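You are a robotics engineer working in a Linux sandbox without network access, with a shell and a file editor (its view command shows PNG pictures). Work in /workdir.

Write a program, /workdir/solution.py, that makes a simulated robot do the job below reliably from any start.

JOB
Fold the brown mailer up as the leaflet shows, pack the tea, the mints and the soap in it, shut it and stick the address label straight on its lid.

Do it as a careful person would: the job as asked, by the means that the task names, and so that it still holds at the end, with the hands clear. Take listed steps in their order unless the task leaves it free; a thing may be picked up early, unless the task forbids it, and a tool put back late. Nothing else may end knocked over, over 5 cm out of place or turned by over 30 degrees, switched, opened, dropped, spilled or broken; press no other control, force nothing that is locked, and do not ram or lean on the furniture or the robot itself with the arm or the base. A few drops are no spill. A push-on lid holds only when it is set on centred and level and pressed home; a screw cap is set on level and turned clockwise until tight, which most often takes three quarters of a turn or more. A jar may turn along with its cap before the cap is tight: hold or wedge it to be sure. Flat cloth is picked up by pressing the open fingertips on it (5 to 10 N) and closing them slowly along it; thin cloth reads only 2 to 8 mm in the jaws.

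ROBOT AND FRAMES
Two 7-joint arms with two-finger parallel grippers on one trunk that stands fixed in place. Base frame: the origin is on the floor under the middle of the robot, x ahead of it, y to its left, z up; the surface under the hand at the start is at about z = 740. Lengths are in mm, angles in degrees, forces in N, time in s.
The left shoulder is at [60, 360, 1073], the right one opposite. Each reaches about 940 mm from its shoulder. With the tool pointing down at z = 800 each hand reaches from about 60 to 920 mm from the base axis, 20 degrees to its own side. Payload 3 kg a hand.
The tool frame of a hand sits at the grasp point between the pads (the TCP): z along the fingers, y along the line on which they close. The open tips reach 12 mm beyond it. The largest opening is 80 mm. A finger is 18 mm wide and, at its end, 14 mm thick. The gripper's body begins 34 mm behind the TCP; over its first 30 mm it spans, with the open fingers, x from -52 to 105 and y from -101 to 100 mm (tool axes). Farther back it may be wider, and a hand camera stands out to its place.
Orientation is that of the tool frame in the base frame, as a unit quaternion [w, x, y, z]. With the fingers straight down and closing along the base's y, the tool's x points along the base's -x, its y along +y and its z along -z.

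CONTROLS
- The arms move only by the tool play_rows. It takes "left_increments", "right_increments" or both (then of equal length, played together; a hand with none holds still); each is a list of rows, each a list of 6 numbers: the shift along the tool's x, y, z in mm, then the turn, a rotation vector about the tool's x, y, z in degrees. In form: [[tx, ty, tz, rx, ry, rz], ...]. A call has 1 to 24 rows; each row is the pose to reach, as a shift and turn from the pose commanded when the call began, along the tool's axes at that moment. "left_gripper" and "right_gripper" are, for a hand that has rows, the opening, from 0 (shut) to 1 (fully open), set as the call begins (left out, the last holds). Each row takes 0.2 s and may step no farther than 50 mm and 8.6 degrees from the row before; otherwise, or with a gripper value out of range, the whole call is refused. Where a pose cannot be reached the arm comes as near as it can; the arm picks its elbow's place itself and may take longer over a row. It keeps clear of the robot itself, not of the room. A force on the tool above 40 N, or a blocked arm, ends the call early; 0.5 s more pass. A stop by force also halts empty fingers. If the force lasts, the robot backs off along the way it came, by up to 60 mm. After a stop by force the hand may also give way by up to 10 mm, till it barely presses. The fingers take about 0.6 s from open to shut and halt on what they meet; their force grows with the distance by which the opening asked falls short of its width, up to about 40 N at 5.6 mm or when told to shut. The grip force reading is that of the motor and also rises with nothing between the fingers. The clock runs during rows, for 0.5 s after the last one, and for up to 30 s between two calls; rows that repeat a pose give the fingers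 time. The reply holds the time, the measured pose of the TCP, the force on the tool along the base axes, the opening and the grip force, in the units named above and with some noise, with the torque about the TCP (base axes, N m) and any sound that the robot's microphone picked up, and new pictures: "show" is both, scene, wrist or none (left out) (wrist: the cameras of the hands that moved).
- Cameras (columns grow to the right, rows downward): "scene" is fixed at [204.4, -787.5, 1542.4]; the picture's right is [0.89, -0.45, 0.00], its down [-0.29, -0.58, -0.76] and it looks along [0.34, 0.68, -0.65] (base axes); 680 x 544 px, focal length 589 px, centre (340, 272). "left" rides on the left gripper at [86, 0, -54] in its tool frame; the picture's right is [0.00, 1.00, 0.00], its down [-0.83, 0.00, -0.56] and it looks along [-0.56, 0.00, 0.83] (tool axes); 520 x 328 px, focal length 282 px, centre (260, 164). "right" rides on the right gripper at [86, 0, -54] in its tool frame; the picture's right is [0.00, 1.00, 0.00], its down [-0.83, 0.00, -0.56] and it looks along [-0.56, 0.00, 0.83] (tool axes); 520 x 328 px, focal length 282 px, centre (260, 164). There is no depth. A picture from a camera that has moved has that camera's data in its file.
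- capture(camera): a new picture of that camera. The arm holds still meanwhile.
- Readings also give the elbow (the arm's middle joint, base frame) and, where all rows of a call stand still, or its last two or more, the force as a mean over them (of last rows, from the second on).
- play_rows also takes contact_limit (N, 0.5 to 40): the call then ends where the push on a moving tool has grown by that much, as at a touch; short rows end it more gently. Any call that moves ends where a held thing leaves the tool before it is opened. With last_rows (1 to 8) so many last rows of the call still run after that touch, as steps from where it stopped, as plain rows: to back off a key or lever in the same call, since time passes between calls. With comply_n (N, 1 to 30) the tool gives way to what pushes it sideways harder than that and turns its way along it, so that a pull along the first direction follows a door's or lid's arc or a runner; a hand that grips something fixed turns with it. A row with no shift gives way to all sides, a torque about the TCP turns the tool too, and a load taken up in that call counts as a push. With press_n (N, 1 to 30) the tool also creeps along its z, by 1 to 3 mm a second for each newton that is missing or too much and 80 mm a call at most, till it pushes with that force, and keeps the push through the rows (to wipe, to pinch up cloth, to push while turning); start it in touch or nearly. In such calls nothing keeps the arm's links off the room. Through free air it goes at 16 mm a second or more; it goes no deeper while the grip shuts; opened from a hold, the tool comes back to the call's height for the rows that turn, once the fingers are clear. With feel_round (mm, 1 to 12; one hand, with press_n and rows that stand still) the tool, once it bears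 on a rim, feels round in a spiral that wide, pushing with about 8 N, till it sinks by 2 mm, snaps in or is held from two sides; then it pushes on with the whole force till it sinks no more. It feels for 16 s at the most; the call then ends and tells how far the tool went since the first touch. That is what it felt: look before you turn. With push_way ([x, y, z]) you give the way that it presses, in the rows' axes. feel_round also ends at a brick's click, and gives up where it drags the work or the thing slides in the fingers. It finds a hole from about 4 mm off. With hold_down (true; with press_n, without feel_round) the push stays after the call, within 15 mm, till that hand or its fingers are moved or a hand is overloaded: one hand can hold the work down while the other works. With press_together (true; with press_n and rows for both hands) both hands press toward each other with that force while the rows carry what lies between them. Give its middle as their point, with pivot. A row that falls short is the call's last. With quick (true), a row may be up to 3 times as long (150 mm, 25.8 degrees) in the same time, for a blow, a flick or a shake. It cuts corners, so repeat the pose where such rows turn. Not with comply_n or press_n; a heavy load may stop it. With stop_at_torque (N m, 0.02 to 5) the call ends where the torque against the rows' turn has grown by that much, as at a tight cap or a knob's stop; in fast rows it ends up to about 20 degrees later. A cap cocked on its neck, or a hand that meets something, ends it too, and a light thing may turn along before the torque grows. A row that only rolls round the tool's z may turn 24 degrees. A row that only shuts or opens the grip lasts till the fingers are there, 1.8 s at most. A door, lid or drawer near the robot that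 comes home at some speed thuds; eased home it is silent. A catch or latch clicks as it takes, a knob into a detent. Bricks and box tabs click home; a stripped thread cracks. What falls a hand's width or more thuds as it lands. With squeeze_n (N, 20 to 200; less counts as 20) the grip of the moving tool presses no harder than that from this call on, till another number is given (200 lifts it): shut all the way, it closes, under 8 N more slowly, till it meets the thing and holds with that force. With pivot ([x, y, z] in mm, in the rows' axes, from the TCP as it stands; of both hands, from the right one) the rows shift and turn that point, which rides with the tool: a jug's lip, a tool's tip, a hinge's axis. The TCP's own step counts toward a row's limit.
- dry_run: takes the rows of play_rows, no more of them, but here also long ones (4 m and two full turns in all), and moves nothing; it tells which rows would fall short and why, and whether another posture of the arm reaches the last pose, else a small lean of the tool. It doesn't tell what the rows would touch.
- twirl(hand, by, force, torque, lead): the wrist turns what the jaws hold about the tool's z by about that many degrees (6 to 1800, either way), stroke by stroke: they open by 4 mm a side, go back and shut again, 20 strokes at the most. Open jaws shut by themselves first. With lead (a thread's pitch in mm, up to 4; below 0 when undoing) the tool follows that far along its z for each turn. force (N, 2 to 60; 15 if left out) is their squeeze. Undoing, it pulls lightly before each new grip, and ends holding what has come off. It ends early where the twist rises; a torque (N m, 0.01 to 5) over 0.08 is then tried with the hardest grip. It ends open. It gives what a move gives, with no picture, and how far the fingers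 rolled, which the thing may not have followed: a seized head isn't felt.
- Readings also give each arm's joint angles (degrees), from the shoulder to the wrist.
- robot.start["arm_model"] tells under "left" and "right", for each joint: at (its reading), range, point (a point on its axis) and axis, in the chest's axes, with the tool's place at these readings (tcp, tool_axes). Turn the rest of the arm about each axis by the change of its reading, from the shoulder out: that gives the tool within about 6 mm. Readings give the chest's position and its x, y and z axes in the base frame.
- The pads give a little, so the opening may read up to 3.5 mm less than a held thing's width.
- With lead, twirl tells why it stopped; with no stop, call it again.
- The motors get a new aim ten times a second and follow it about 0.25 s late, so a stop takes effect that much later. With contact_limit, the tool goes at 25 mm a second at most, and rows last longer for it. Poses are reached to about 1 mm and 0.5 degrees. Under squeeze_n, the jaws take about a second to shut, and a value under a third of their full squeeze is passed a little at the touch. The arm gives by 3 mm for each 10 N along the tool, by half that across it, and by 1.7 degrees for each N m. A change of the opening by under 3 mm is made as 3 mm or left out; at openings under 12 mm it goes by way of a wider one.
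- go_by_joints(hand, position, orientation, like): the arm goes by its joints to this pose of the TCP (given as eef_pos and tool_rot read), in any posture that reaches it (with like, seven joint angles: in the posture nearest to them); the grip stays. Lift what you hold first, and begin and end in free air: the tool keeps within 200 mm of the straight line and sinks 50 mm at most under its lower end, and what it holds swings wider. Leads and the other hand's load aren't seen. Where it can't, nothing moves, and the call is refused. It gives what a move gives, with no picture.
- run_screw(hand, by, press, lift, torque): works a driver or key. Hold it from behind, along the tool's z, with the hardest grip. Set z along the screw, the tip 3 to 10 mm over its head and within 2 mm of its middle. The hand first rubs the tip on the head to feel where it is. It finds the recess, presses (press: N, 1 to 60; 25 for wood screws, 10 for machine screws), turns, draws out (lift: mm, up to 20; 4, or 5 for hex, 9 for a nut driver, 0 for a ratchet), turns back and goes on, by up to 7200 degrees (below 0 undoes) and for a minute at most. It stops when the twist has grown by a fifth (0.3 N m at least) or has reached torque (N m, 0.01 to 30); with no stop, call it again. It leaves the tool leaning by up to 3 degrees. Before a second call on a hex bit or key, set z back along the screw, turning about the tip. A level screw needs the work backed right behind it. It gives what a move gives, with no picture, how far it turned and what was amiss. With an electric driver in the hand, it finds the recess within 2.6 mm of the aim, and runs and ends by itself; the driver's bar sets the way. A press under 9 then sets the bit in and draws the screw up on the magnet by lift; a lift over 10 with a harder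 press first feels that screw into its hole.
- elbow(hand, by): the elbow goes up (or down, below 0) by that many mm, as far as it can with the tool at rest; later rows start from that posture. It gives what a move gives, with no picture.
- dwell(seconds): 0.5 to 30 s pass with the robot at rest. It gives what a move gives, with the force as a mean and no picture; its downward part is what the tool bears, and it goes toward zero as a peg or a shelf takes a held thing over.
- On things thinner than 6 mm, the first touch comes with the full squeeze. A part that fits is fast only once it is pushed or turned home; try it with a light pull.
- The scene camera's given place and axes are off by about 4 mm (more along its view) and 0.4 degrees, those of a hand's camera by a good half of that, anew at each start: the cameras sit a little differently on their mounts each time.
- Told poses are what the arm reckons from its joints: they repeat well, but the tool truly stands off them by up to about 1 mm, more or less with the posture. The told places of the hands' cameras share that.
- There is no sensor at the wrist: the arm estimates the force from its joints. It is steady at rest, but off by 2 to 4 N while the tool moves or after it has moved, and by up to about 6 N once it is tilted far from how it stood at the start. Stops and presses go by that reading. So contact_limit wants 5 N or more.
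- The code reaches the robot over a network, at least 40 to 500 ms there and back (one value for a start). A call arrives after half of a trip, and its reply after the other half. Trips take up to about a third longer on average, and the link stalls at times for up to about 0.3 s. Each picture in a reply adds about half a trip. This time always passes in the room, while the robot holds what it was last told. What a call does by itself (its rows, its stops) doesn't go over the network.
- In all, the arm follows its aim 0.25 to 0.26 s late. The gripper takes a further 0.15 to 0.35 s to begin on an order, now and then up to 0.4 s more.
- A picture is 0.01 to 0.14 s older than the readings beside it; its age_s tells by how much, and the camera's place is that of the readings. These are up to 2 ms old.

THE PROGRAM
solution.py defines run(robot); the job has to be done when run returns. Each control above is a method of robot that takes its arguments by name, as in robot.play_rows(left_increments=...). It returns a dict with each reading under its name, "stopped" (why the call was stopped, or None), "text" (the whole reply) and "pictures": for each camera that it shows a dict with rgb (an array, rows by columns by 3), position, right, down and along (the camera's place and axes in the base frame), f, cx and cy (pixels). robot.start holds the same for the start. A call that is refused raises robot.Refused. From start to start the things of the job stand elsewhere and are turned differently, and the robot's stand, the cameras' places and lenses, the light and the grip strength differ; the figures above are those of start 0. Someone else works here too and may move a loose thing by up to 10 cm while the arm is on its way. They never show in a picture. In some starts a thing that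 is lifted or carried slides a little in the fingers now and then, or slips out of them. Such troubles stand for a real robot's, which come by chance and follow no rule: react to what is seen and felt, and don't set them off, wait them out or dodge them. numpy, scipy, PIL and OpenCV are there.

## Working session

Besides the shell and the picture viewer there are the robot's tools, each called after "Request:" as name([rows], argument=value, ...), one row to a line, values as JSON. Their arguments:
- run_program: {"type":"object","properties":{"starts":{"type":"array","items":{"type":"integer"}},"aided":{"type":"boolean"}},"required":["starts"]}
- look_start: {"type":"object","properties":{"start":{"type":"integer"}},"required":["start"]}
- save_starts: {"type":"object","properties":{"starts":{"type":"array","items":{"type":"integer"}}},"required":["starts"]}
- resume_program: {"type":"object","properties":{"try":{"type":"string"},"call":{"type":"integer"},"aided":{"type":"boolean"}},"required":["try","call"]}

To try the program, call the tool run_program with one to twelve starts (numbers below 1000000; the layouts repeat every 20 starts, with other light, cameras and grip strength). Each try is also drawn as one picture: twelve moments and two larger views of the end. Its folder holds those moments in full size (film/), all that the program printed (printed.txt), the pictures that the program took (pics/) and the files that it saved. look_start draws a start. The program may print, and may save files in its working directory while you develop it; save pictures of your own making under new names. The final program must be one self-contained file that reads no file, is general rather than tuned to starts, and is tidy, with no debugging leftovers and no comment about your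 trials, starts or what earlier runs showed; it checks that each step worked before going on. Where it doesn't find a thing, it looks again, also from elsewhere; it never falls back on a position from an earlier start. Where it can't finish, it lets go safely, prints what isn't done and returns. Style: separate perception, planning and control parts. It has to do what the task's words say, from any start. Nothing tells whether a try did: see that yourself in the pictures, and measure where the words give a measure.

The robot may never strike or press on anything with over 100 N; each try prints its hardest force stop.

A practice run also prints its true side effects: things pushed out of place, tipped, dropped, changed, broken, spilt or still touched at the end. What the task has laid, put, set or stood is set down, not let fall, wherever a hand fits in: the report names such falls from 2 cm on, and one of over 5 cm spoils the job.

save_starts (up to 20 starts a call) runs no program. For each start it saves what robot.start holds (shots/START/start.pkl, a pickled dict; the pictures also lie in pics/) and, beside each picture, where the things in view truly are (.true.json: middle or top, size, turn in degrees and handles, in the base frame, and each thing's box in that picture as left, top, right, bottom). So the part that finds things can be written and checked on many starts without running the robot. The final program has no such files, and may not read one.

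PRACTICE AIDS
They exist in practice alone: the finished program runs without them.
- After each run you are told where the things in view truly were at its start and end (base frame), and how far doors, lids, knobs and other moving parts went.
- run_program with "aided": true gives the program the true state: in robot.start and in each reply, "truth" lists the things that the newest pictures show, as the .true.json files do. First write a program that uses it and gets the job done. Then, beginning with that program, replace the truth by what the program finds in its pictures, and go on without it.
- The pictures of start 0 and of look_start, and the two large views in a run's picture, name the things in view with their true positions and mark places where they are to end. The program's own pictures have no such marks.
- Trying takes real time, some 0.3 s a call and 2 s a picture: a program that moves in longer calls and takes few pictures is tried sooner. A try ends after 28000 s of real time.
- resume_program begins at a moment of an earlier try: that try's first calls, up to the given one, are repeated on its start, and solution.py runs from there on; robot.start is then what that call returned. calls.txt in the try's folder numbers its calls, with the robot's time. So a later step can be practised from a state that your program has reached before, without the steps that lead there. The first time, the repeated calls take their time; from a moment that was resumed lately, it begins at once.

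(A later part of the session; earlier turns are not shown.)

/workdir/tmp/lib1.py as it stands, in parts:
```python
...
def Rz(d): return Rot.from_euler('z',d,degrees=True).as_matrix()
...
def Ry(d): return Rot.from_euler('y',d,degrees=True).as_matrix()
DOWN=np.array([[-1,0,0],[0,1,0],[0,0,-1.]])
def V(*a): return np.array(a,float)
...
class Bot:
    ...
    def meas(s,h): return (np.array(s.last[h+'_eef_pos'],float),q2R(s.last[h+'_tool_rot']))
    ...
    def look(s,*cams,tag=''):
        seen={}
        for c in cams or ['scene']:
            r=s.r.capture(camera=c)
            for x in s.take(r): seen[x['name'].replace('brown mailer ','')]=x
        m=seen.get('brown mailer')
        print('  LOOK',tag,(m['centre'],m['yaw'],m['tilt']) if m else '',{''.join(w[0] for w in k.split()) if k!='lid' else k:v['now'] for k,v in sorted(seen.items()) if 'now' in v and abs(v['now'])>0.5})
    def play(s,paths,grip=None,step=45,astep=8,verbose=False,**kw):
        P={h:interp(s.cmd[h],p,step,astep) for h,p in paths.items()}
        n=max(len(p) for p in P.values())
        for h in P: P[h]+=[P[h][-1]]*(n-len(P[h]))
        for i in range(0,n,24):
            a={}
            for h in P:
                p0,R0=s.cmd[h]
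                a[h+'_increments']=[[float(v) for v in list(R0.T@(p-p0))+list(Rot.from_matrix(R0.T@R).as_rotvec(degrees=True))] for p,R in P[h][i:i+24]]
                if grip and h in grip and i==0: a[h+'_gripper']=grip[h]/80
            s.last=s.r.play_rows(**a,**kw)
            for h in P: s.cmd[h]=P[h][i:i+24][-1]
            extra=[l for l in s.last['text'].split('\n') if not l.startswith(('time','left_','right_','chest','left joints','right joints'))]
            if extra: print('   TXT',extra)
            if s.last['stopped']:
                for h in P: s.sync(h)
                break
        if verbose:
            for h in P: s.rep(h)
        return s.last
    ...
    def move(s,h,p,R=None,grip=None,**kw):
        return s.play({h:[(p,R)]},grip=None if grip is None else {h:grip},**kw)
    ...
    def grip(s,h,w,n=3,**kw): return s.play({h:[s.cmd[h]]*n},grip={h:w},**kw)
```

Request:
run_program(starts=[13], aided=true)

```text
start 13: the program ran to its end; ended at 21 s after 18 calls; force stops 1, the hardest at 73 N; side effects: wo box left side is still touched; picture: runs/005_start13/film.png
truly, at the start (base frame, mm): brown mailer middle [463.0, -119.0, 741.0], turned -90.0 degrees; tea middle [382.0, 261.0, 750.0], turned 133.0 degrees; brown mailer inside top [467.0, -119.0, 743.0], turned -90.0 degrees; mints middle [550.0, 344.0, 749.0], turned 37.0 degrees; soap middle [492.0, 215.0, 750.0], turned -41.0 degrees; address label middle [533.0, -353.0, 815.0], turned -101.0 degrees; label feeder middle [573.0, -361.0, 777.0], turned -101.0 degrees; brown mailer right lid wing middle [650.0, -235.0, 741.0], turned to 0.0 degrees (shut 90.0, open 0.0); brown mailer right back ear middle [556.0, -246.0, 741.0], turned to 0.0 degrees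 (shut 90.0, open 0.0); brown mailer lid middle [650.0, -119.0, 741.0], turned to -0.0 degrees (shut 90.0, open 0.0); brown mailer back wall middle [557.0, -119.0, 741.0], turned to -0.0 degrees (shut 90.0, open 0.0); brown mailer right outer wall middle [463.0, -255.0, 741.0], turned to 0.0 degrees (shut 90.0, open 0.0); brown mailer tuck flap middle [738.0, -119.0, 741.0], turned to -0.0 degrees (shut 90.0, open 0.0); brown mailer left inner wall middle [463.0, 88.0, 741.0], turned to 0.0 degrees (shut 90.0, open 0.0); leaflet middle [872.0, -90.0, 873.0], turned -92.0 degrees; brown mailer right front ear middle [370.0, -246.0, 741.0], turned to -0.0 degrees (shut 90.0, open 0.0)
truly, at the end (base frame, mm): brown mailer middle [464.0, -120.0, 741.0], turned -90.0 degrees; brown mailer inside top [468.0, -120.0, 743.0], turned -90.0 degrees; mints middle [550.0, 344.0, 749.0], turned 37.0 degrees; soap middle [492.0, 215.0, 750.0], turned -41.0 degrees; address label middle [533.0, -353.0, 815.0], turned -101.0 degrees; brown mailer left outer wall middle [464.0, 16.0, 741.0], turned to -0.0 degrees (shut 90.0, open 0.0); brown mailer front wall middle [370.0, -120.0, 742.0], turned to 0.0 degrees (shut 90.0, open 0.0); brown mailer left front ear middle [371.0, 7.0, 742.0], turned to 0.0 degrees (shut 90.0, open 0.0); brown mailer left back ear middle [557.0, 7.0, 742.0], turned to 0.0 degrees (shut 90.0, open 0.0); brown mailer right front ear middle [371.0, -248.0, 742.0], turned to -0.0 degrees (shut 90.0, open 0.0); brown mailer back wall middle [558.0, -120.0, 741.0], turned to -0.0 degrees (shut 90.0, open 0.0); brown mailer right outer wall middle [464.0, -256.0, 742.0], turned to 0.0 degrees (shut 90.0, open 0.0); brown mailer left lid wing middle [651.0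, -4.0, 742.0], turned to 0.0 degrees (shut 90.0, open 0.0); brown mailer right wall top middle [464.0, -292.0, 742.0], turned to -0.0 degrees (shut 90.0, open 0.0); brown mailer right inner wall middle [464.0, -327.0, 742.0], turned to -0.0 degrees (shut 90.0, open 0.0); brown mailer lid middle [650.0, -120.0, 741.0], turned to 0.0 degrees (shut 90.0, open 0.0)
truly, parts that move: brown mailer right lid wing turns from 90 (shut) to 0 (open) degrees: 0 at the start, 0 to 0 on the way, 0 at the end; brown mailer right back ear turns from 90 (shut) to 0 (open) degrees: 0 at the start, 0 to 0 on the way, 0 at the end; brown mailer lid turns from 90 (shut) to 0 (open) degrees: -0 at the start, -0 to -0 on the way, 0 at the end; brown mailer back wall turns from 90 (shut) to 0 (open) degrees: -0 at the start, -0 to -0 on the way, -0 at the end; brown mailer right outer wall turns from 90 (shut) to 0 (open) degrees: 0 at the start, 0 to 0 on the way, 0 at the end; brown mailer tuck flap turns from 90 (shut) to 0 (open) degrees: -0 at the start, -0 to -0 on the way, -0 at the end; brown mailer left inner wall turns from 90 (shut) to 0 (open) degrees: 0 at the start, 0 to 0 on the way, -0 at the end; brown mailer right front ear turns from 90 (shut) to 0 (open) degrees: -0 at the start, -0 to -0 on the way, -0 at the end
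   t=5.2 left p=[462.8  40.1 800.5] err=[-0.2  0.1  0.5] rerr=[ 0.2 -0.1 -0.1] F=[-0.9, 0.5, 1.1] w=0.0 g=31.5
   t=5.2 right p=[ 299.6 -150.6  799.8] err=[-0.4 -0.6 -0.2] rerr=[ 0.1 -0.2  0.2] F=[0.6, -1.0, 0.5] w=0.0 g=31.5
   t=6.2 left p=[462.7  10.1 760.1] err=[-0.3  0.1  0.1] rerr=[ 0.2 -0.1 -0.1] F=[-0.7, -0.6, 1.0] w=0.0 g=31.7
   t=8.4 left p=[463.1   8.8 758.2] err=[ 0.1 -1.2 -1.8] rerr=[ 0.1 -0.1  0. ] F=[-2.2, 1.5, 8.6] w=0.0 g=32.2
   t=9.3 right p=[ 315.6 -149.7  759.9] err=[ 0.6  0.3 -0.1] rerr=[ 0.1 -0.1  0. ] F=[-1.3, -0.7, 0.8] w=0.0 g=32.3
   TXT ['stops so far: 1, the hardest at 73 N', 'stopped in row 1 (right hand): the force on the tool passed its limit at 73 N (the readings are from after the stop); the commanded pose is now the measured one']
   t=10.6 right p=[ 315.7 -150.   752.5] err=[0. 0. 0.] rerr=[0. 0. 0.] F=[-0.8, -0.4, 1.5] w=0.0 g=0.0
   TXT ['stops so far: 1, the hardest at 73 N']
   t=11.4 right p=[ 315.5 -150.4  758.3] err=[ 0.5 -0.4  0.3] rerr=[-0.  -0.   0.1] F=[-0.4, 0.5, -1.1] w=0.0 g=0.0
   TXT ['stops so far: 1, the hardest at 73 N']
   t=12.2 right p=[ 314.7 -150.   752.4] err=[-0.3  0.  -0.6] rerr=[ 0.   0.  -0.1] F=[-1.3, -0.2, -1.3] w=0.0 g=0.0
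   TXT ['stops so far: 1, the hardest at 73 N']
   t=13.0 right p=[ 325.2 -149.3  752.5] err=[-0.8  0.7 -0.5] rerr=[-0.1 -0.  -0. ] F=[-1.8, -0.1, -1.6] w=0.0 g=0.1
   TXT ['stops so far: 1, the hardest at 73 N']
   t=14.2 right p=[ 328.6 -149.4  752.1] err=[-0.4  0.6 -0.9] rerr=[ 0.   0.  -0.1] F=[-2.2, -0.8, -0.7] w=0.0 g=0.2
  LOOK  ([464.0, -120.0, 741.0], -90.0, 0) {}
   TXT ['stops so far: 1, the hardest at 73 N']
   t=15.7 right p=[ 328.7 -149.6  758.2] err=[-0.3  0.4 -0.4] rerr=[ 0.   0.  -0.1] F=[-2.2, -0.9, -1.0] w=0.0 g=0.0
  LOOK  ([464.0, -120.0, 741.0], -90.0, 0) {}
   TXT ['stops so far: 1, the hardest at 73 N']
   t=17.1 right p=[ 329.8 -149.5  763.7] err=[ 0.   0.5 -0.4] rerr=[ 0.   0.  -0.1] F=[-2.0, -0.5, -1.2] w=0.0 g=0.2
  LOOK  ([464.0, -120.0, 741.0], -90.0, 0) {}
   TXT ['stops so far: 1, the hardest at 73 N']
   t=19.1 right p=[ 332.2 -149.6  774.6] err=[-0.4  0.4 -0.2] rerr=[0. 0. 0.] F=[-2.4, -0.7, 0.0] w=0.0 g=0.1
  LOOK  ([464.0, -120.0, 741.0], -90.0, 0) {}
   TXT ['stops so far: 1, the hardest at 73 N']
   t=21.0 right p=[ 336.9 -149.9  784.1] err=[-0.4  0.1 -0.8] rerr=[ 0.   0.  -0.1] F=[-1.8, 0.3, -1.1] w=0.0 g=0.1
  LOOK  ([464.0, -120.0, 741.0], -90.0, 0) {}
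```

```bash
cd /workdir
sed -i "s/('time','left_','right_','chest','left joints','right joints')/('time','left_','right_','chest','left joints','right joints','stops so far')/" tmp/lib1.py
cat tmp/lib1.py > solution.py; cat >> solution.py <<'E'
def run(robot):
    b=Bot(robot)
    # start 13: mailer (463,-119) yaw -90 ; front edge at x=336.3
    b.move('left',[500,300,900],Rz(90)@DOWN)
    b.play({'left':[([500,-119,800],Ry(20)@Rz(179)@DOWN)],'right':[([300,-119,800],Ry(-10)@DOWN)]},grip={'left':80,'right':0},verbose=True)
    b.move('left',[500,-119,760],verbose=True)
    b.play({'left':[b.cmd['left']]*8},press_n=15,hold_down=True,verbose=True)
    b.move('right',[320,-119,760],DOWN,verbose=True)
    b.move('right',[324,-119,753],step=2,verbose=True)
    b.move('right',[329.5,-119,753],verbose=True,step=1)
    b.look()
    hx=463-61.5
    for a in (5,10,20,30):
        r=65.2-2
        b.move('right',[hx-r*math.cos(math.radians(a))-9,-119,753+r*math.sin(math.radians(a))],step=2,verbose=True)
        b.look()
E
```

```text
(no output)
```

Request:
run_program(starts=[13], aided=true)

```text
start 13: the program ran to its end; ended at 22 s after 16 calls; force stops 0; side effects: none; picture: runs/006_start13/film.png
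truly, at the start (base frame, mm): brown mailer middle [463.0, -119.0, 741.0], turned -90.0 degrees; tea middle [382.0, 261.0, 750.0], turned 133.0 degrees; brown mailer inside top [467.0, -119.0, 743.0], turned -90.0 degrees; mints middle [550.0, 344.0, 749.0], turned 37.0 degrees; soap middle [492.0, 215.0, 750.0], turned -41.0 degrees; address label middle [533.0, -353.0, 815.0], turned -101.0 degrees; label feeder middle [573.0, -361.0, 777.0], turned -101.0 degrees; brown mailer right lid wing middle [650.0, -235.0, 741.0], turned to 0.0 degrees (shut 90.0, open 0.0); brown mailer right back ear middle [556.0, -246.0, 741.0], turned to 0.0 degrees (shut 90.0, open 0.0); brown mailer lid middle [650.0, -119.0, 741.0], turned to -0.0 degrees (shut 90.0, open 0.0); brown mailer back wall middle [557.0, -119.0, 741.0], turned to -0.0 degrees (shut 90.0, open 0.0); brown mailer right outer wall middle [463.0, -255.0, 741.0], turned to 0.0 degrees (shut 90.0, open 0.0); brown mailer tuck flap middle [738.0, -119.0, 741.0], turned to -0.0 degrees (shut 90.0, open 0.0); brown mailer left inner wall middle [463.0, 88.0, 741.0], turned to 0.0 degrees (shut 90.0, open 0.0); leaflet middle [872.0, -90.0, 873.0], turned -92.0 degrees; brown mailer right front ear middle [370.0, -246.0, 741.0], turned to -0.0 degrees (shut 90.0, open 0.0)
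truly, at the end (base frame, mm): brown mailer middle [463.0, -119.0, 741.0], turned -90.0 degrees; tea middle [382.0, 261.0, 750.0], turned 133.0 degrees; brown mailer inside top [467.0, -119.0, 743.0], turned -90.0 degrees; mints middle [550.0, 344.0, 749.0], turned 37.0 degrees; soap middle [492.0, 215.0, 750.0], turned -41.0 degrees; address label middle [533.0, -353.0, 815.0], turned -101.0 degrees; brown mailer left inner wall middle [463.0, 88.0, 741.0], turned to 0.0 degrees (shut 90.0, open 0.0); brown mailer left wall top middle [463.0, 53.0, 741.0], turned to 0.0 degrees (shut 90.0, open 0.0); brown mailer left outer wall middle [463.0, 17.0, 741.0], turned to 0.0 degrees (shut 90.0, open 0.0); brown mailer front wall middle [369.0, -119.0, 741.0], turned to 0.0 degrees (shut 90.0, open 0.0); brown mailer left back ear middle [556.0, 9.0, 741.0], turned to 0.0 degrees (shut 90.0, open 0.0); brown mailer right front ear middle [370.0, -246.0, 741.0], turned to -0.0 degrees (shut 90.0, open 0.0); brown mailer right outer wall middle [463.0, -255.0, 741.0], turned to 0.0 degrees (shut 90.0, open 0.0); brown mailer left front ear middle [370.0, 8.0, 741.0], turned to -0.0 degrees (shut 90.0, open 0.0); brown mailer back wall middle [557.0, -119.0, 741.0], turned to -0.0 degrees (shut 90.0, open 0.0); brown mailer right wall top middle [463.0, -291.0, 741.0], turned to 0.0 degrees (shut 90.0, open 0.0)
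truly, parts that move: brown mailer right lid wing turns from 90 (shut) to 0 (open) degrees: 0 at the start, 0 to 0 on the way, 0 at the end; brown mailer right back ear turns from 90 (shut) to 0 (open) degrees: 0 at the start, 0 to 0 on the way, 0 at the end; brown mailer lid turns from 90 (shut) to 0 (open) degrees: -0 at the start, -0 to -0 on the way, -0 at the end; brown mailer back wall turns from 90 (shut) to 0 (open) degrees: -0 at the start, -0 to -0 on the way, -0 at the end; brown mailer right outer wall turns from 90 (shut) to 0 (open) degrees: 0 at the start, 0 to 0 on the way, 0 at the end; brown mailer tuck flap turns from 90 (shut) to 0 (open) degrees: -0 at the start, -0 to -0 on the way, -0 at the end; brown mailer left inner wall turns from 90 (shut) to 0 (open) degrees: 0 at the start, 0 to 0 on the way, 0 at the end; brown mailer right front ear turns from 90 (shut) to 0 (open) degrees: -0 at the start, -0 to -0 on the way, -0 at the end
   TXT ['left hand out of reach, approached as far as the arm can: row 7 (row 7: joint 2, 7 at its end (1 is at the shoulder); short by 35.0 mm and 7.0 degrees)']
   t=7.2 left p=[500.7  90.3 849.7] err=[  0.7 209.3  49.7] rerr=[ -7.6  -7.9 -43.7] F=[-1.3, -0.2, 0.8] w=80.0 g=0.1
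   t=7.2 right p=[ 369.6 -147.   844.2] err=[ 69.6 -28.   44.2] rerr=[-0.1  2.3 -0.2] F=[-1.8, -0.3, -1.2] w=0.0 g=31.7
   TXT ['left hand out of reach, approached as far as the arm can: row 1 (row 1: joint 2, 7 at its end (1 is at the shoulder); short by 11.0 mm and 1.0 degrees)']
   t=8.2 left p=[502.9  87.5 820.7] err=[  2.9 206.5  60.7] rerr=[ -8.1  -7.9 -44.4] F=[-0.8, 0.5, 1.2] w=80.0 g=0.1
   TXT ['the left forearm leant on something, up to 5 N']
   t=10.6 left p=[495.7  90.8 779.7] err=[ -4.3 209.8  19.7] rerr=[ -8.1  -7.7 -44.7] F=[0.1, -0.2, 0.8] w=80.0 g=0.1
   TXT ['the left forearm leant on something, up to 6 N']
   t=11.6 right p=[ 388.  -146.6  803.5] err=[ 68.  -27.6  43.5] rerr=[0.1 2.1 0.1] F=[-0.7, 0.0, 0.5] w=0.0 g=32.6
   t=13.2 right p=[ 391.3 -147.   796.6] err=[ 67.3 -28.   43.6] rerr=[0.1 2.1 0. ] F=[-0.4, 0.3, 0.1] w=0.0 g=32.1
   t=15.0 right p=[ 397.1 -147.2  796.3] err=[ 67.6 -28.2  43.3] rerr=[0.1 2.1 0. ] F=[-1.0, 0.0, 1.3] w=0.0 g=31.9
  LOOK  ([463.0, -119.0, 741.0], -90.0, 0) {}
   t=16.4 right p=[ 397.1 -147.   801. ] err=[ 67.6 -28.   42.5] rerr=[0.1 2.1 0. ] F=[-1.3, -0.3, 0.5] w=0.0 g=31.4
  LOOK  ([463.0, -119.0, 741.0], -90.0, 0) {}
   t=17.8 right p=[ 397.9 -147.7  806.4] err=[ 67.6 -28.7  42.4] rerr=[0.1 2.1 0. ] F=[-0.3, 0.2, -0.4] w=0.0 g=32.4
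  LOOK  ([463.0, -119.0, 741.0], -90.0, 0) {}
   t=19.8 right p=[ 401.2 -146.7  817.6] err=[ 68.1 -27.7  43. ] rerr=[0.  2.1 0. ] F=[-1.1, -0.5, 0.4] w=0.0 g=32.1
  LOOK  ([463.0, -119.0, 741.0], -90.0, 0) {}
   t=21.8 right p=[ 405.8 -147.3  826. ] err=[ 68.  -28.3  41.4] rerr=[0.1 2.1 0. ] F=[-1.5, 0.5, -0.5] w=0.0 g=31.7
  LOOK  ([463.0, -119.0, 741.0], -90.0, 0) {}
```

```bash
cd /workdir
cat tmp/lib1.py > solution.py; cat >> solution.py <<'E'
def run(robot):
    b=Bot(robot)
    # start 13: mailer (463,-119) yaw -90 ; front edge at x=336.3
    b.play({'left':[([520,200,900],Rz(-90)@DOWN),([520,50,900],Rz(-179)@DOWN)],'right':[([290,-250,900],Ry(10)@DOWN)]},grip={'left':80,'right':0},verbose=True)
    b.move('left',[500,-119,800],Ry(25)@Rz(-179)@DOWN,verbose=True)
    b.move('left',[500,-119,760],verbose=True)
    b.play({'left':[b.cmd['left']]*8},press_n=15,hold_down=True,verbose=True)
    b.move('right',[320,-149,800],DOWN,verbose=True)
    b.move('right',[320,-149,760],DOWN,verbose=True)
    b.move('right',[324,-149,753],step=2,verbose=True)
    b.move('right',[329.5,-149,753],verbose=True,step=1)
    print(b.last['text'])
    b.look()
    hx=463-61.5
    for a in (5,10,20,30):
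        r=65.2-2
        b.move('right',[hx-r*math.cos(math.radians(a))-9,-149,753+r*math.sin(math.radians(a))],step=2,verbose=True)
        b.look()
E
```

```text
(no output)
```

Request:
run_program(starts=[13], aided=true)

```text
start 13: the program ran to its end; ended at 24 s after 17 calls; force stops 0; side effects: wo box is still touched; picture: runs/007_start13/film.png
truly, at the start (base frame, mm): brown mailer middle [463.0, -119.0, 741.0], turned -90.0 degrees; tea middle [382.0, 261.0, 750.0], turned 133.0 degrees; brown mailer inside top [467.0, -119.0, 743.0], turned -90.0 degrees; mints middle [550.0, 344.0, 749.0], turned 37.0 degrees; soap middle [492.0, 215.0, 750.0], turned -41.0 degrees; address label middle [533.0, -353.0, 815.0], turned -101.0 degrees; label feeder middle [573.0, -361.0, 777.0], turned -101.0 degrees; brown mailer right lid wing middle [650.0, -235.0, 741.0], turned to 0.0 degrees (shut 90.0, open 0.0); brown mailer right back ear middle [556.0, -246.0, 741.0], turned to 0.0 degrees (shut 90.0, open 0.0); brown mailer lid middle [650.0, -119.0, 741.0], turned to -0.0 degrees (shut 90.0, open 0.0); brown mailer back wall middle [557.0, -119.0, 741.0], turned to -0.0 degrees (shut 90.0, open 0.0); brown mailer right outer wall middle [463.0, -255.0, 741.0], turned to 0.0 degrees (shut 90.0, open 0.0); brown mailer tuck flap middle [738.0, -119.0, 741.0], turned to -0.0 degrees (shut 90.0, open 0.0); brown mailer left inner wall middle [463.0, 88.0, 741.0], turned to 0.0 degrees (shut 90.0, open 0.0); leaflet middle [872.0, -90.0, 873.0], turned -92.0 degrees; brown mailer right front ear middle [370.0, -246.0, 741.0], turned to -0.0 degrees (shut 90.0, open 0.0)
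truly, at the end (base frame, mm): brown mailer middle [463.0, -119.0, 741.0], turned -90.0 degrees; tea middle [382.0, 261.0, 750.0], turned 133.0 degrees; mints middle [550.0, 344.0, 749.0], turned 37.0 degrees; address label middle [533.0, -353.0, 815.0], turned -101.0 degrees; brown mailer front wall middle [369.0, -119.0, 742.0], turned to 1.3 degrees (shut 90.0, open 0.0); brown mailer right front ear middle [370.0, -247.0, 742.0], turned to 0.0 degrees (shut 90.0, open 0.0); brown mailer left back ear middle [556.0, 8.0, 742.0], turned to 0.0 degrees (shut 90.0, open 0.0); brown mailer right back ear middle [556.0, -247.0, 742.0], turned to 0.0 degrees (shut 90.0, open 0.0); brown mailer left outer wall middle [463.0, 17.0, 742.0], turned to 0.0 degrees (shut 90.0, open 0.0); brown mailer right outer wall middle [463.0, -255.0, 742.0], turned to 0.0 degrees (shut 90.0, open 0.0); brown mailer lid middle [649.0, -119.0, 741.0], turned to -0.0 degrees (shut 90.0, open 0.0); brown mailer left front ear middle [370.0, 8.0, 742.0], turned to 0.0 degrees (shut 90.0, open 0.0); brown mailer left wall top middle [463.0, 53.0, 742.0], turned to -0.0 degrees (shut 90.0, open 0.0); brown mailer right wall top middle [463.0, -291.0, 742.0], turned to -0.0 degrees (shut 90.0, open 0.0); brown mailer left lid wing middle [650.0, -3.0, 742.0], turned to 0.0 degrees (shut 90.0, open 0.0); brown mailer right lid wing middle [650.0, -235.0, 742.0], turned to 0.0 degrees (shut 90.0, open 0.0)
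truly, parts that move: brown mailer right lid wing turns from 90 (shut) to 0 (open) degrees: 0 at the start, 0 to 0 on the way, 0 at the end; brown mailer right back ear turns from 90 (shut) to 0 (open) degrees: 0 at the start, 0 to 0 on the way, 0 at the end; brown mailer lid turns from 90 (shut) to 0 (open) degrees: -0 at the start, -0 to -0 on the way, -0 at the end; brown mailer back wall turns from 90 (shut) to 0 (open) degrees: -0 at the start, -0 to -0 on the way, 0 at the end; brown mailer right outer wall turns from 90 (shut) to 0 (open) degrees: 0 at the start, 0 to 0 on the way, 0 at the end; brown mailer tuck flap turns from 90 (shut) to 0 (open) degrees: -0 at the start, -0 to -0 on the way, -0 at the end; brown mailer left inner wall turns from 90 (shut) to 0 (open) degrees: 0 at the start, 0 to 0 on the way, 0 at the end; brown mailer right front ear turns from 90 (shut) to 0 (open) degrees: -0 at the start, -0 to -0 on the way, 0 at the end
=[-0.4, 0.7, 0.1] w=80.0 g=0.1
   t=6.3 right p=[ 290.2 -250.3  900.1] err=[ 0.2 -0.3  0.1] rerr=[ 0.  -0.2  0. ] F=[-1.4, -1.2, -0.3] w=0.0 g=31.5
   t=8.0 left p=[ 500.5 -118.9  799.9] err=[ 0.5  0.1 -0.1] rerr=[ 0.2  0.1 -0.2] F=[-0.9, 0.4, 1.4] w=80.0 g=0.0
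   t=8.8 left p=[ 500.6 -119.4  761. ] err=[ 0.6 -0.4  1. ] rerr=[ 0.1 -0.  -0.2] F=[-2.0, 0.7, 1.0] w=80.0 g=0.0
   t=11.0 left p=[ 499.2 -118.8  757.8] err=[-0.8  0.2 -2.2] rerr=[-0.4 -0.4 -0.1] F=[-1.4, 5.9, 17.0] w=79.5 g=0.0
   t=12.8 right p=[ 320.  -148.2  799.6] err=[ 0.   0.8 -0.4] rerr=[ 0.1 -0.  -0. ] F=[-1.0, -0.6, 0.1] w=0.0 g=31.8
   t=13.9 right p=[ 319.9 -149.1  760. ] err=[-0.1 -0.1  0. ] rerr=[ 0.2  0.  -0. ] F=[-1.9, -0.3, 1.6] w=0.0 g=32.2
   t=15.6 right p=[ 324.3 -148.7  752.5] err=[ 0.3  0.3 -0.5] rerr=[ 0.2  0.1 -0. ] F=[-1.9, -0.4, 1.2] w=0.0 g=31.6
   t=17.4 right p=[ 328.2 -149.   753.2] err=[-1.3  0.   0.2] rerr=[ 0.1  0.1 -0. ] F=[-5.4, -0.3, 0.9] w=0.0 g=32.1
time: 17.4
left_eef_pos: [499.1, -118.9, 757.8]
left_tool_rot: [0.001, 0.977, 0.007, -0.212]
left_wrist_force: [1.0, 3.9, 16.2]
left_still pressing with: 15
left_torque: [-0.12, -0.47, 0.01]
left_grip_width: 79.7
left_grip_force: 0.1
left_joint angles: [21.2, 57.9, 28.4, 83.2, -8.8, 61.9, -132.5]
left_elbow: [331.0, 213.2, 1180.1]
right_eef_pos: [328.2, -149.0, 753.2]
right_tool_rot: [-0.001, 0.0, 1.0, 0.001]
right_wrist_force: [-5.4, -0.3, 0.9]
right_torque: [-0.05, -0.24, 0.12]
right_grip_width: 0.0
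right_grip_force: 32.1
right_joint angles: [7.0, 21.7, 16.7, 156.3, -64.4, 6.5, 86.8]
right_elbow: [246.1, -313.0, 1336.9]
right joints allow a turn about the tool's z of: [130.0, -300.0]
chest position: [-0.4, 0.1, 1073.1]
chest axes: [[1.0, 0.0, 0.0003], [0.0, 1.0, -0.0001], [-0.0003, 0.0001, 1.0]]
  LOOK  ([463.0, -119.0, 741.0], -90.0, 0) {}
   t=18.8 right p=[ 329.7 -148.5  759.1] err=[0.2 0.5 0.6] rerr=[ 0.2  0.  -0. ] F=[-1.5, -0.4, 1.3] w=0.0 g=31.6
  LOOK  ([463.0, -119.0, 741.0], -90.0, 0) {'fw': 1.3}
   t=20.2 right p=[ 330.1 -149.3  763.2] err=[-0.2 -0.3 -0.8] rerr=[ 0.1  0.  -0. ] F=[-1.3, -0.5, 0.2] w=0.0 g=32.1
  LOOK  ([463.0, -119.0, 741.0], -90.0, 0) {'fw': 1.3}
   t=22.2 right p=[ 332.8 -149.5  775. ] err=[-0.3 -0.5  0.4] rerr=[ 0.2  0.  -0. ] F=[-0.6, 0.0, -0.7] w=0.0 g=31.8
  LOOK  ([463.0, -119.0, 741.0], -90.0, 0) {'fw': 1.3}
   t=24.2 right p=[ 337.7 -149.1  784.9] err=[-0.1 -0.1  0.3] rerr=[ 0.2  0.  -0. ] F=[-0.5, -0.2, 0.1] w=0.0 g=31.9
  LOOK  ([463.0, -119.0, 741.0], -90.0, 0) {'fw': 1.3}
```

```bash
cd /workdir && cat runs/007_start13/calls.txt | head -9; cat tmp/lib1.py > solution.py; cat >> solution.py <<'E'
def run(robot):
    b=Bot(robot)
    b.move('right',[324,-149,752.3],DOWN,step=1,verbose=True)
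    b.move('right',[333,-149,752.3],verbose=True,step=1)
    hx=463-61.5
    for a in (2,4,7,10,20,30):
        r=65.2-5.5
        b.move('right',[hx-r*math.cos(math.radians(a))-9,-149,752.3+r*math.sin(math.radians(a))],step=1,verbose=True)
        b.look()
E
```

```text
1 6.3 s play_rows
2 8.0 s play_rows
3 8.8 s play_rows
4 11.0 s play_rows
5 12.8 s play_rows
6 13.9 s play_rows
7 15.6 s play_rows
8 17.4 s play_rows
9 17.5 s capture
```

Request:
resume_program(try="007_start13", call=6, aided=true)

```text
start 13: the program ran to its end; ended at 31 s after 14 calls; force stops 0; side effects: wo box is still touched; picture: runs/008_start13/film.png
truly, at the start (base frame, mm): brown mailer middle [463.0, -119.0, 741.0], turned -90.0 degrees; tea middle [382.0, 261.0, 750.0], turned 133.0 degrees; brown mailer inside top [467.0, -119.0, 743.0], turned -90.0 degrees; mints middle [550.0, 344.0, 749.0], turned 37.0 degrees; soap middle [492.0, 215.0, 750.0], turned -41.0 degrees; address label middle [533.0, -353.0, 815.0], turned -101.0 degrees; label feeder middle [573.0, -361.0, 777.0], turned -101.0 degrees; brown mailer right lid wing middle [650.0, -235.0, 741.0], turned to 0.0 degrees (shut 90.0, open 0.0); brown mailer right back ear middle [556.0, -246.0, 741.0], turned to 0.0 degrees (shut 90.0, open 0.0); brown mailer lid middle [650.0, -119.0, 741.0], turned to -0.0 degrees (shut 90.0, open 0.0); brown mailer back wall middle [557.0, -119.0, 741.0], turned to -0.0 degrees (shut 90.0, open 0.0); brown mailer right outer wall middle [463.0, -255.0, 741.0], turned to 0.0 degrees (shut 90.0, open 0.0); brown mailer tuck flap middle [738.0, -119.0, 741.0], turned to -0.0 degrees (shut 90.0, open 0.0); brown mailer left inner wall middle [463.0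, 88.0, 741.0], turned to 0.0 degrees (shut 90.0, open 0.0); leaflet middle [872.0, -90.0, 873.0], turned -92.0 degrees; brown mailer right front ear middle [370.0, -246.0, 741.0], turned to -0.0 degrees (shut 90.0, open 0.0)
truly, at the end (base frame, mm): brown mailer middle [465.0, -119.0, 741.0], turned -90.0 degrees; tea middle [382.0, 261.0, 750.0], turned 133.0 degrees; mints middle [550.0, 344.0, 749.0], turned 37.0 degrees; address label middle [533.0, -353.0, 815.0], turned -101.0 degrees; brown mailer front wall middle [371.0, -120.0, 742.0], turned to 1.0 degrees (shut 90.0, open 0.0); brown mailer right front ear middle [372.0, -247.0, 742.0], turned to 0.0 degrees (shut 90.0, open 0.0); brown mailer right back ear middle [558.0, -247.0, 742.0], turned to 0.0 degrees (shut 90.0, open 0.0); brown mailer left back ear middle [557.0, 8.0, 742.0], turned to 0.0 degrees (shut 90.0, open 0.0); brown mailer right outer wall middle [465.0, -255.0, 742.0], turned to 0.0 degrees (shut 90.0, open 0.0); brown mailer left outer wall middle [464.0, 17.0, 741.0], turned to 0.0 degrees (shut 90.0, open 0.0); brown mailer lid middle [651.0, -119.0, 742.0], turned to -0.0 degrees (shut 90.0, open 0.0); brown mailer left front ear middle [371.0, 8.0, 742.0], turned to 0.0 degrees (shut 90.0, open 0.0); brown mailer right wall top middle [465.0, -291.0, 742.0], turned to -0.0 degrees (shut 90.0, open 0.0); brown mailer left wall top middle [464.0, 52.0, 742.0], turned to 0.0 degrees (shut 90.0, open 0.0); brown mailer right lid wing middle [652.0, -235.0, 742.0], turned to 0.0 degrees (shut 90.0, open 0.0); brown mailer left lid wing middle [651.0, -3.0, 742.0], turned to 0.0 degrees (shut 90.0, open 0.0)
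truly, parts that move: brown mailer right lid wing turns from 90 (shut) to 0 (open) degrees: 0 at the start, 0 to 0 on the way, 0 at the end; brown mailer right back ear turns from 90 (shut) to 0 (open) degrees: 0 at the start, 0 to 0 on the way, 0 at the end; brown mailer lid turns from 90 (shut) to 0 (open) degrees: -0 at the start, -0 to -0 on the way, -0 at the end; brown mailer back wall turns from 90 (shut) to 0 (open) degrees: -0 at the start, -0 to -0 on the way, 0 at the end; brown mailer right outer wall turns from 90 (shut) to 0 (open) degrees: 0 at the start, 0 to 0 on the way, 0 at the end; brown mailer tuck flap turns from 90 (shut) to 0 (open) degrees: -0 at the start, -0 to -0 on the way, -0 at the end; brown mailer left inner wall turns from 90 (shut) to 0 (open) degrees: 0 at the start, 0 to 0 on the way, 0 at the end; brown mailer right front ear turns from 90 (shut) to 0 (open) degrees: -0 at the start, -0 to -0 on the way, 0 at the end
   t=16.3 right p=[ 324.  -149.5  752.4] err=[ 0.  -0.5  0.1] rerr=[0.2 0.  0. ] F=[-1.7, -0.7, 0.9] w=0.0 g=31.3
   t=18.8 right p=[ 329.2 -149.   752.6] err=[-3.8  0.   0.3] rerr=[-0.2 -0.   0.1] F=[-10.8, -1.8, 3.4] w=0.0 g=32.1
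   t=20.0 right p=[ 329.5 -149.1  753.1] err=[-3.3 -0.1 -1.3] rerr=[-0.2  0.3  0.2] F=[-9.3, -0.6, 0.1] w=0.0 g=32.3
  LOOK  ([464.0, -119.0, 741.0], -90.0, 0) {}
   t=21.4 right p=[ 329.7 -149.5  755.2] err=[-3.2 -0.5 -1.3] rerr=[-0.3  0.3  0.2] F=[-8.9, -0.4, -0.7] w=0.0 g=32.3
  LOOK  ([464.0, -119.0, 741.0], -90.0, 0) {'fw': 2.7}
   t=23.0 right p=[ 333.3 -148.9  759.4] err=[ 0.1  0.1 -0.2] rerr=[-0.2  0.1  0. ] F=[-2.0, -0.4, 0.2] w=0.0 g=31.5
  LOOK  ([465.0, -119.0, 741.0], -90.0, 0) {'fw': 1.0}
   t=24.6 right p=[ 332.9 -149.1  761.9] err=[-0.8 -0.1 -0.8] rerr=[-0.2 -0.   0.1] F=[-1.5, -0.8, 0.2] w=0.0 g=32.0
  LOOK  ([465.0, -119.0, 741.0], -90.0, 0) {'fw': 1.0}
   t=27.6 right p=[ 336.1 -148.1  773.1] err=[-0.3  0.9  0.4] rerr=[-0.2 -0.   0.1] F=[-1.4, -0.1, -0.1] w=0.0 g=32.3
  LOOK  ([465.0, -119.0, 741.0], -90.0, 0) {'fw': 1.0}
   t=30.6 right p=[ 341.  -149.2  782.1] err=[ 0.2 -0.2 -0. ] rerr=[-0.2 -0.   0.1] F=[-0.4, 1.2, 0.0] w=0.0 g=31.9
  LOOK  ([465.0, -119.0, 741.0], -90.0, 0) {'fw': 1.0}
```

```bash
cd /workdir && cat tmp/lib1.py > solution.py; cat >> solution.py <<'E'
def about(pose,c,Rm):
    p,R=pose; return (c+Rm@(p-c),Rm@R)
def run(robot):
    b=Bot(robot)
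    # start 13: mailer (463,-119) yaw -90 ; front edge at x=336.3
    R=Ry(-1.3)@Rz(90)@DOWN
    y=-160
    b.play({'right':[([372,y,800],R)]},grip={'right':80},verbose=True)
    b.move('right',[372,y,757],verbose=True)
    b.move('right',[372,y,750],step=1,verbose=True)
    b.look('scene','right')
    b.grip('right',68,verbose=True)
    b.look('scene','right')
    p,_=b.meas('right'); c=V(p[0]+34+14.5,y,743)
    P0=b.cmd['right']
    for a in (2,4,8,12,16,20):
        b.play({'right':[about(P0,c+V(0,0,-3),Ry(a))]},astep=1,verbose=True)
        b.look()
    b.look('right')
E
```

```text
(no output)
```

Request:
run_program(starts=[13], aided=true)

```text
start 13: the program ran to its end; ended at 18 s after 21 calls; force stops 0; side effects: wo box is still touched; picture: runs/009_start13/film.png
truly, at the start (base frame, mm): brown mailer middle [463.0, -119.0, 741.0], turned -90.0 degrees; tea middle [382.0, 261.0, 750.0], turned 133.0 degrees; brown mailer inside top [467.0, -119.0, 743.0], turned -90.0 degrees; mints middle [550.0, 344.0, 749.0], turned 37.0 degrees; soap middle [492.0, 215.0, 750.0], turned -41.0 degrees; address label middle [533.0, -353.0, 815.0], turned -101.0 degrees; label feeder middle [573.0, -361.0, 777.0], turned -101.0 degrees; brown mailer right lid wing middle [650.0, -235.0, 741.0], turned to 0.0 degrees (shut 90.0, open 0.0); brown mailer right back ear middle [556.0, -246.0, 741.0], turned to 0.0 degrees (shut 90.0, open 0.0); brown mailer lid middle [650.0, -119.0, 741.0], turned to -0.0 degrees (shut 90.0, open 0.0); brown mailer back wall middle [557.0, -119.0, 741.0], turned to -0.0 degrees (shut 90.0, open 0.0); brown mailer right outer wall middle [463.0, -255.0, 741.0], turned to 0.0 degrees (shut 90.0, open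 0.0); brown mailer tuck flap middle [738.0, -119.0, 741.0], turned to -0.0 degrees (shut 90.0, open 0.0); brown mailer left inner wall middle [463.0, 88.0, 741.0], turned to 0.0 degrees (shut 90.0, open 0.0); leaflet middle [872.0, -90.0, 873.0], turned -92.0 degrees; brown mailer right front ear middle [370.0, -246.0, 741.0], turned to -0.0 degrees (shut 90.0, open 0.0)
truly, at the end (base frame, mm): brown mailer middle [465.0, -119.0, 741.0], turned -90.0 degrees; tea middle [382.0, 261.0, 750.0], turned 133.0 degrees; mints middle [550.0, 344.0, 749.0], turned 37.0 degrees; soap middle [492.0, 215.0, 750.0], turned -41.0 degrees; address label middle [533.0, -353.0, 815.0], turned -101.0 degrees; brown mailer front wall middle [371.0, -119.0, 742.0], turned to 0.4 degrees (shut 90.0, open 0.0); brown mailer right front ear middle [372.0, -246.0, 742.0], turned to 0.0 degrees (shut 90.0, open 0.0); brown mailer right outer wall middle [465.0, -255.0, 742.0], turned to 0.0 degrees (shut 90.0, open 0.0); brown mailer right wall top middle [465.0, -291.0, 742.0], turned to -0.0 degrees (shut 90.0, open 0.0); brown mailer left front ear middle [372.0, 9.0, 742.0], turned to 0.1 degrees (shut 90.0, open 0.0); brown mailer back wall middle [559.0, -119.0, 742.0], turned to 0.0 degrees (shut 90.0, open 0.0); brown mailer right inner wall middle [465.0, -326.0, 742.0], turned to -0.0 degrees (shut 90.0, open 0.0); brown mailer left outer wall middle [465.0, 17.0, 742.0], turned to 0.0 degrees (shut 90.0, open 0.0); brown mailer right back ear middle [558.0, -246.0, 742.0], turned to 0.0 degrees (shut 90.0, open 0.0); brown mailer left wall top middle [465.0, 53.0, 742.0], turned to 0.0 degrees (shut 90.0, open 0.0); brown mailer left back ear middle [558.0, 9.0, 742.0],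 turned to 0.0 degrees (shut 90.0, open 0.0)
truly, parts that move: brown mailer right lid wing turns from 90 (shut) to 0 (open) degrees: 0 at the start, 0 to 0 on the way, 0 at the end; brown mailer right back ear turns from 90 (shut) to 0 (open) degrees: 0 at the start, 0 to 0 on the way, 0 at the end; brown mailer lid turns from 90 (shut) to 0 (open) degrees: -0 at the start, -0 to -0 on the way, -0 at the end; brown mailer back wall turns from 90 (shut) to 0 (open) degrees: -0 at the start, -0 to -0 on the way, 0 at the end; brown mailer right outer wall turns from 90 (shut) to 0 (open) degrees: 0 at the start, 0 to 0 on the way, 0 at the end; brown mailer tuck flap turns from 90 (shut) to 0 (open) degrees: -0 at the start, -0 to -0 on the way, -0 at the end; brown mailer left inner wall turns from 90 (shut) to 0 (open) degrees: 0 at the start, 0 to 0 on the way, -0 at the end; brown mailer right front ear turns from 90 (shut) to 0 (open) degrees: -0 at the start, -0 to -0 on the way, 0 at the end
   t=3.0 right p=[ 371.9 -159.9  800.1] err=[-0.1  0.1  0.1] rerr=[-0.  -0.3 -0. ] F=[-1.7, -1.0, -0.3] w=80.0 g=0.0
   t=3.8 right p=[ 372.2 -160.1  756.8] err=[ 0.2 -0.1 -0.2] rerr=[ 0.1 -0.1 -0.2] F=[-2.3, -0.4, -0.5] w=80.0 g=0.0
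   t=5.8 right p=[ 372.5 -159.7  754. ] err=[0.5 0.3 4. ] rerr=[ 0.  -0.3 -0.2] F=[-4.2, -2.4, 11.9] w=79.9 g=0.1
  LOOK  ([463.0, -119.0, 741.0], -90.0, 0) {}
   t=7.8 right p=[ 372.7 -159.7  754. ] err=[0.7 0.3 4. ] rerr=[ 0.  -0.6 -0.2] F=[-0.9, -2.2, 10.1] w=68.3 g=1.9
  LOOK  ([465.0, -119.0, 742.0], -90.0, 0) {}
   t=9.4 right p=[ 373.1 -159.9  755.2] err=[0.7 0.1 3.5] rerr=[-0.1 -0.8  0. ] F=[-0.6, -3.3, 8.0] w=68.2 g=1.3
  LOOK  ([465.0, -119.0, 742.0], -90.0, 0) {}
   t=10.8 right p=[ 373.7 -159.7  756.4] err=[0.9 0.3 3. ] rerr=[-0.  -0.8 -0.2] F=[0.0, -1.4, 8.1] w=68.0 g=0.4
  LOOK  ([465.0, -119.0, 742.0], -90.0, 0) {}
   t=12.6 right p=[ 374.4 -159.7  759.6] err=[0.5 0.3 2.9] rerr=[ 0.3 -0.7 -0.1] F=[0.1, -1.0, 4.9] w=68.0 g=0.3
  LOOK  ([465.0, -119.0, 741.0], -90.0, 0) {}
   t=14.2 right p=[ 376.1 -159.6  762.5] err=[0.9 0.4 2.5] rerr=[ 0.1 -0.7 -0.1] F=[-1.6, -0.6, 9.4] w=67.8 g=0.1
  LOOK  ([465.0, -119.0, 741.0], -90.0, 0) {}
   t=15.8 right p=[ 377.4 -159.6  766. ] err=[0.7 0.4 2.8] rerr=[-0.1 -0.7  0. ] F=[-0.9, -1.2, 6.9] w=67.9 g=0.2
  LOOK  ([465.0, -119.0, 741.0], -90.0, 0) {}
   t=17.6 right p=[ 378.9 -160.   768.7] err=[0.5 0.  2.5] rerr=[ 0.2 -0.8  0.1] F=[-0.1, -2.2, 6.8] w=67.7 g=0.1
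  LOOK  ([465.0, -119.0, 741.0], -90.0, 0) {}
  LOOK  ([465.0, -119.0, 741.0], -90.0, 0) {}
```

```bash
cd /workdir && cat >> tmp/lib1.py <<'E'
def about(pose,c,Rm):
    p,R=pose; return (c+Rm@(p-c),Rm@R)
def cs(a): return math.cos(math.radians(a)),math.sin(math.radians(a))
E
cat tmp/lib1.py > solution.py; cat >> solution.py <<'E'
def run(robot):
    b=Bot(robot)
    # start 11: mailer (407,16) yaw -90
    b.play({'left':[([540,200,900],Rz(-90)@DOWN),([540,100,900],Rz(-179)@DOWN)],'right':[([290,-200,900],DOWN)]},grip={'left':80,'right':0})
    b.move('left',[500,16,800],Ry(25)@Rz(-179)@DOWN)
    b.move('left',[500,16,760],verbose=True)
    b.move('left',[500,16,751],step=1,verbose=True)
    b.move('left',[480,16,751],step=3,verbose=True)
    b.move('left',[460,16,751],step=3,verbose=True)
    b.look()
    m=b.T['brown mailer']['centre']; hx=m[0]-61.5; y=m[1]-40
    R=Ry(-30)@DOWN
    def tcp(x,z): return V(x,y,z)-R@V(-9,0,12)   # leading corner at (x,z)
    b.move('right',tcp(hx-85,800),R,verbose=True)
    b.move('right',tcp(hx-75,733),R,verbose=True)
    b.move('right',tcp(hx-55,733),R,verbose=True,step=5)
    def at(a,r=55,off=1.5):
        c,s=cs(a); return tcp(hx-r*c-off*s,741.5+r*s-off*c)
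    for a in (5,10,20,45,90):
        b.play({'right':[(at(x),R) for x in np.linspace(0,a,max(2,a//5))]},step=5,verbose=True)
        b.look(tag=f'held {a}')
        b.play({'right':[(at(x),R) for x in np.linspace(a,a/2,max(2,a//10))]+[(at(a/2,80,15),R)]},step=15,verbose=True)
        b.look(tag=f'free {a}')
        if a<90: b.play({'right':[(tcp(hx-75,733),R),(tcp(hx-55,733),R)]},step=15)
    robot.dwell(seconds=20); b.look(tag='20s')
E
```

```text
(no output)
```

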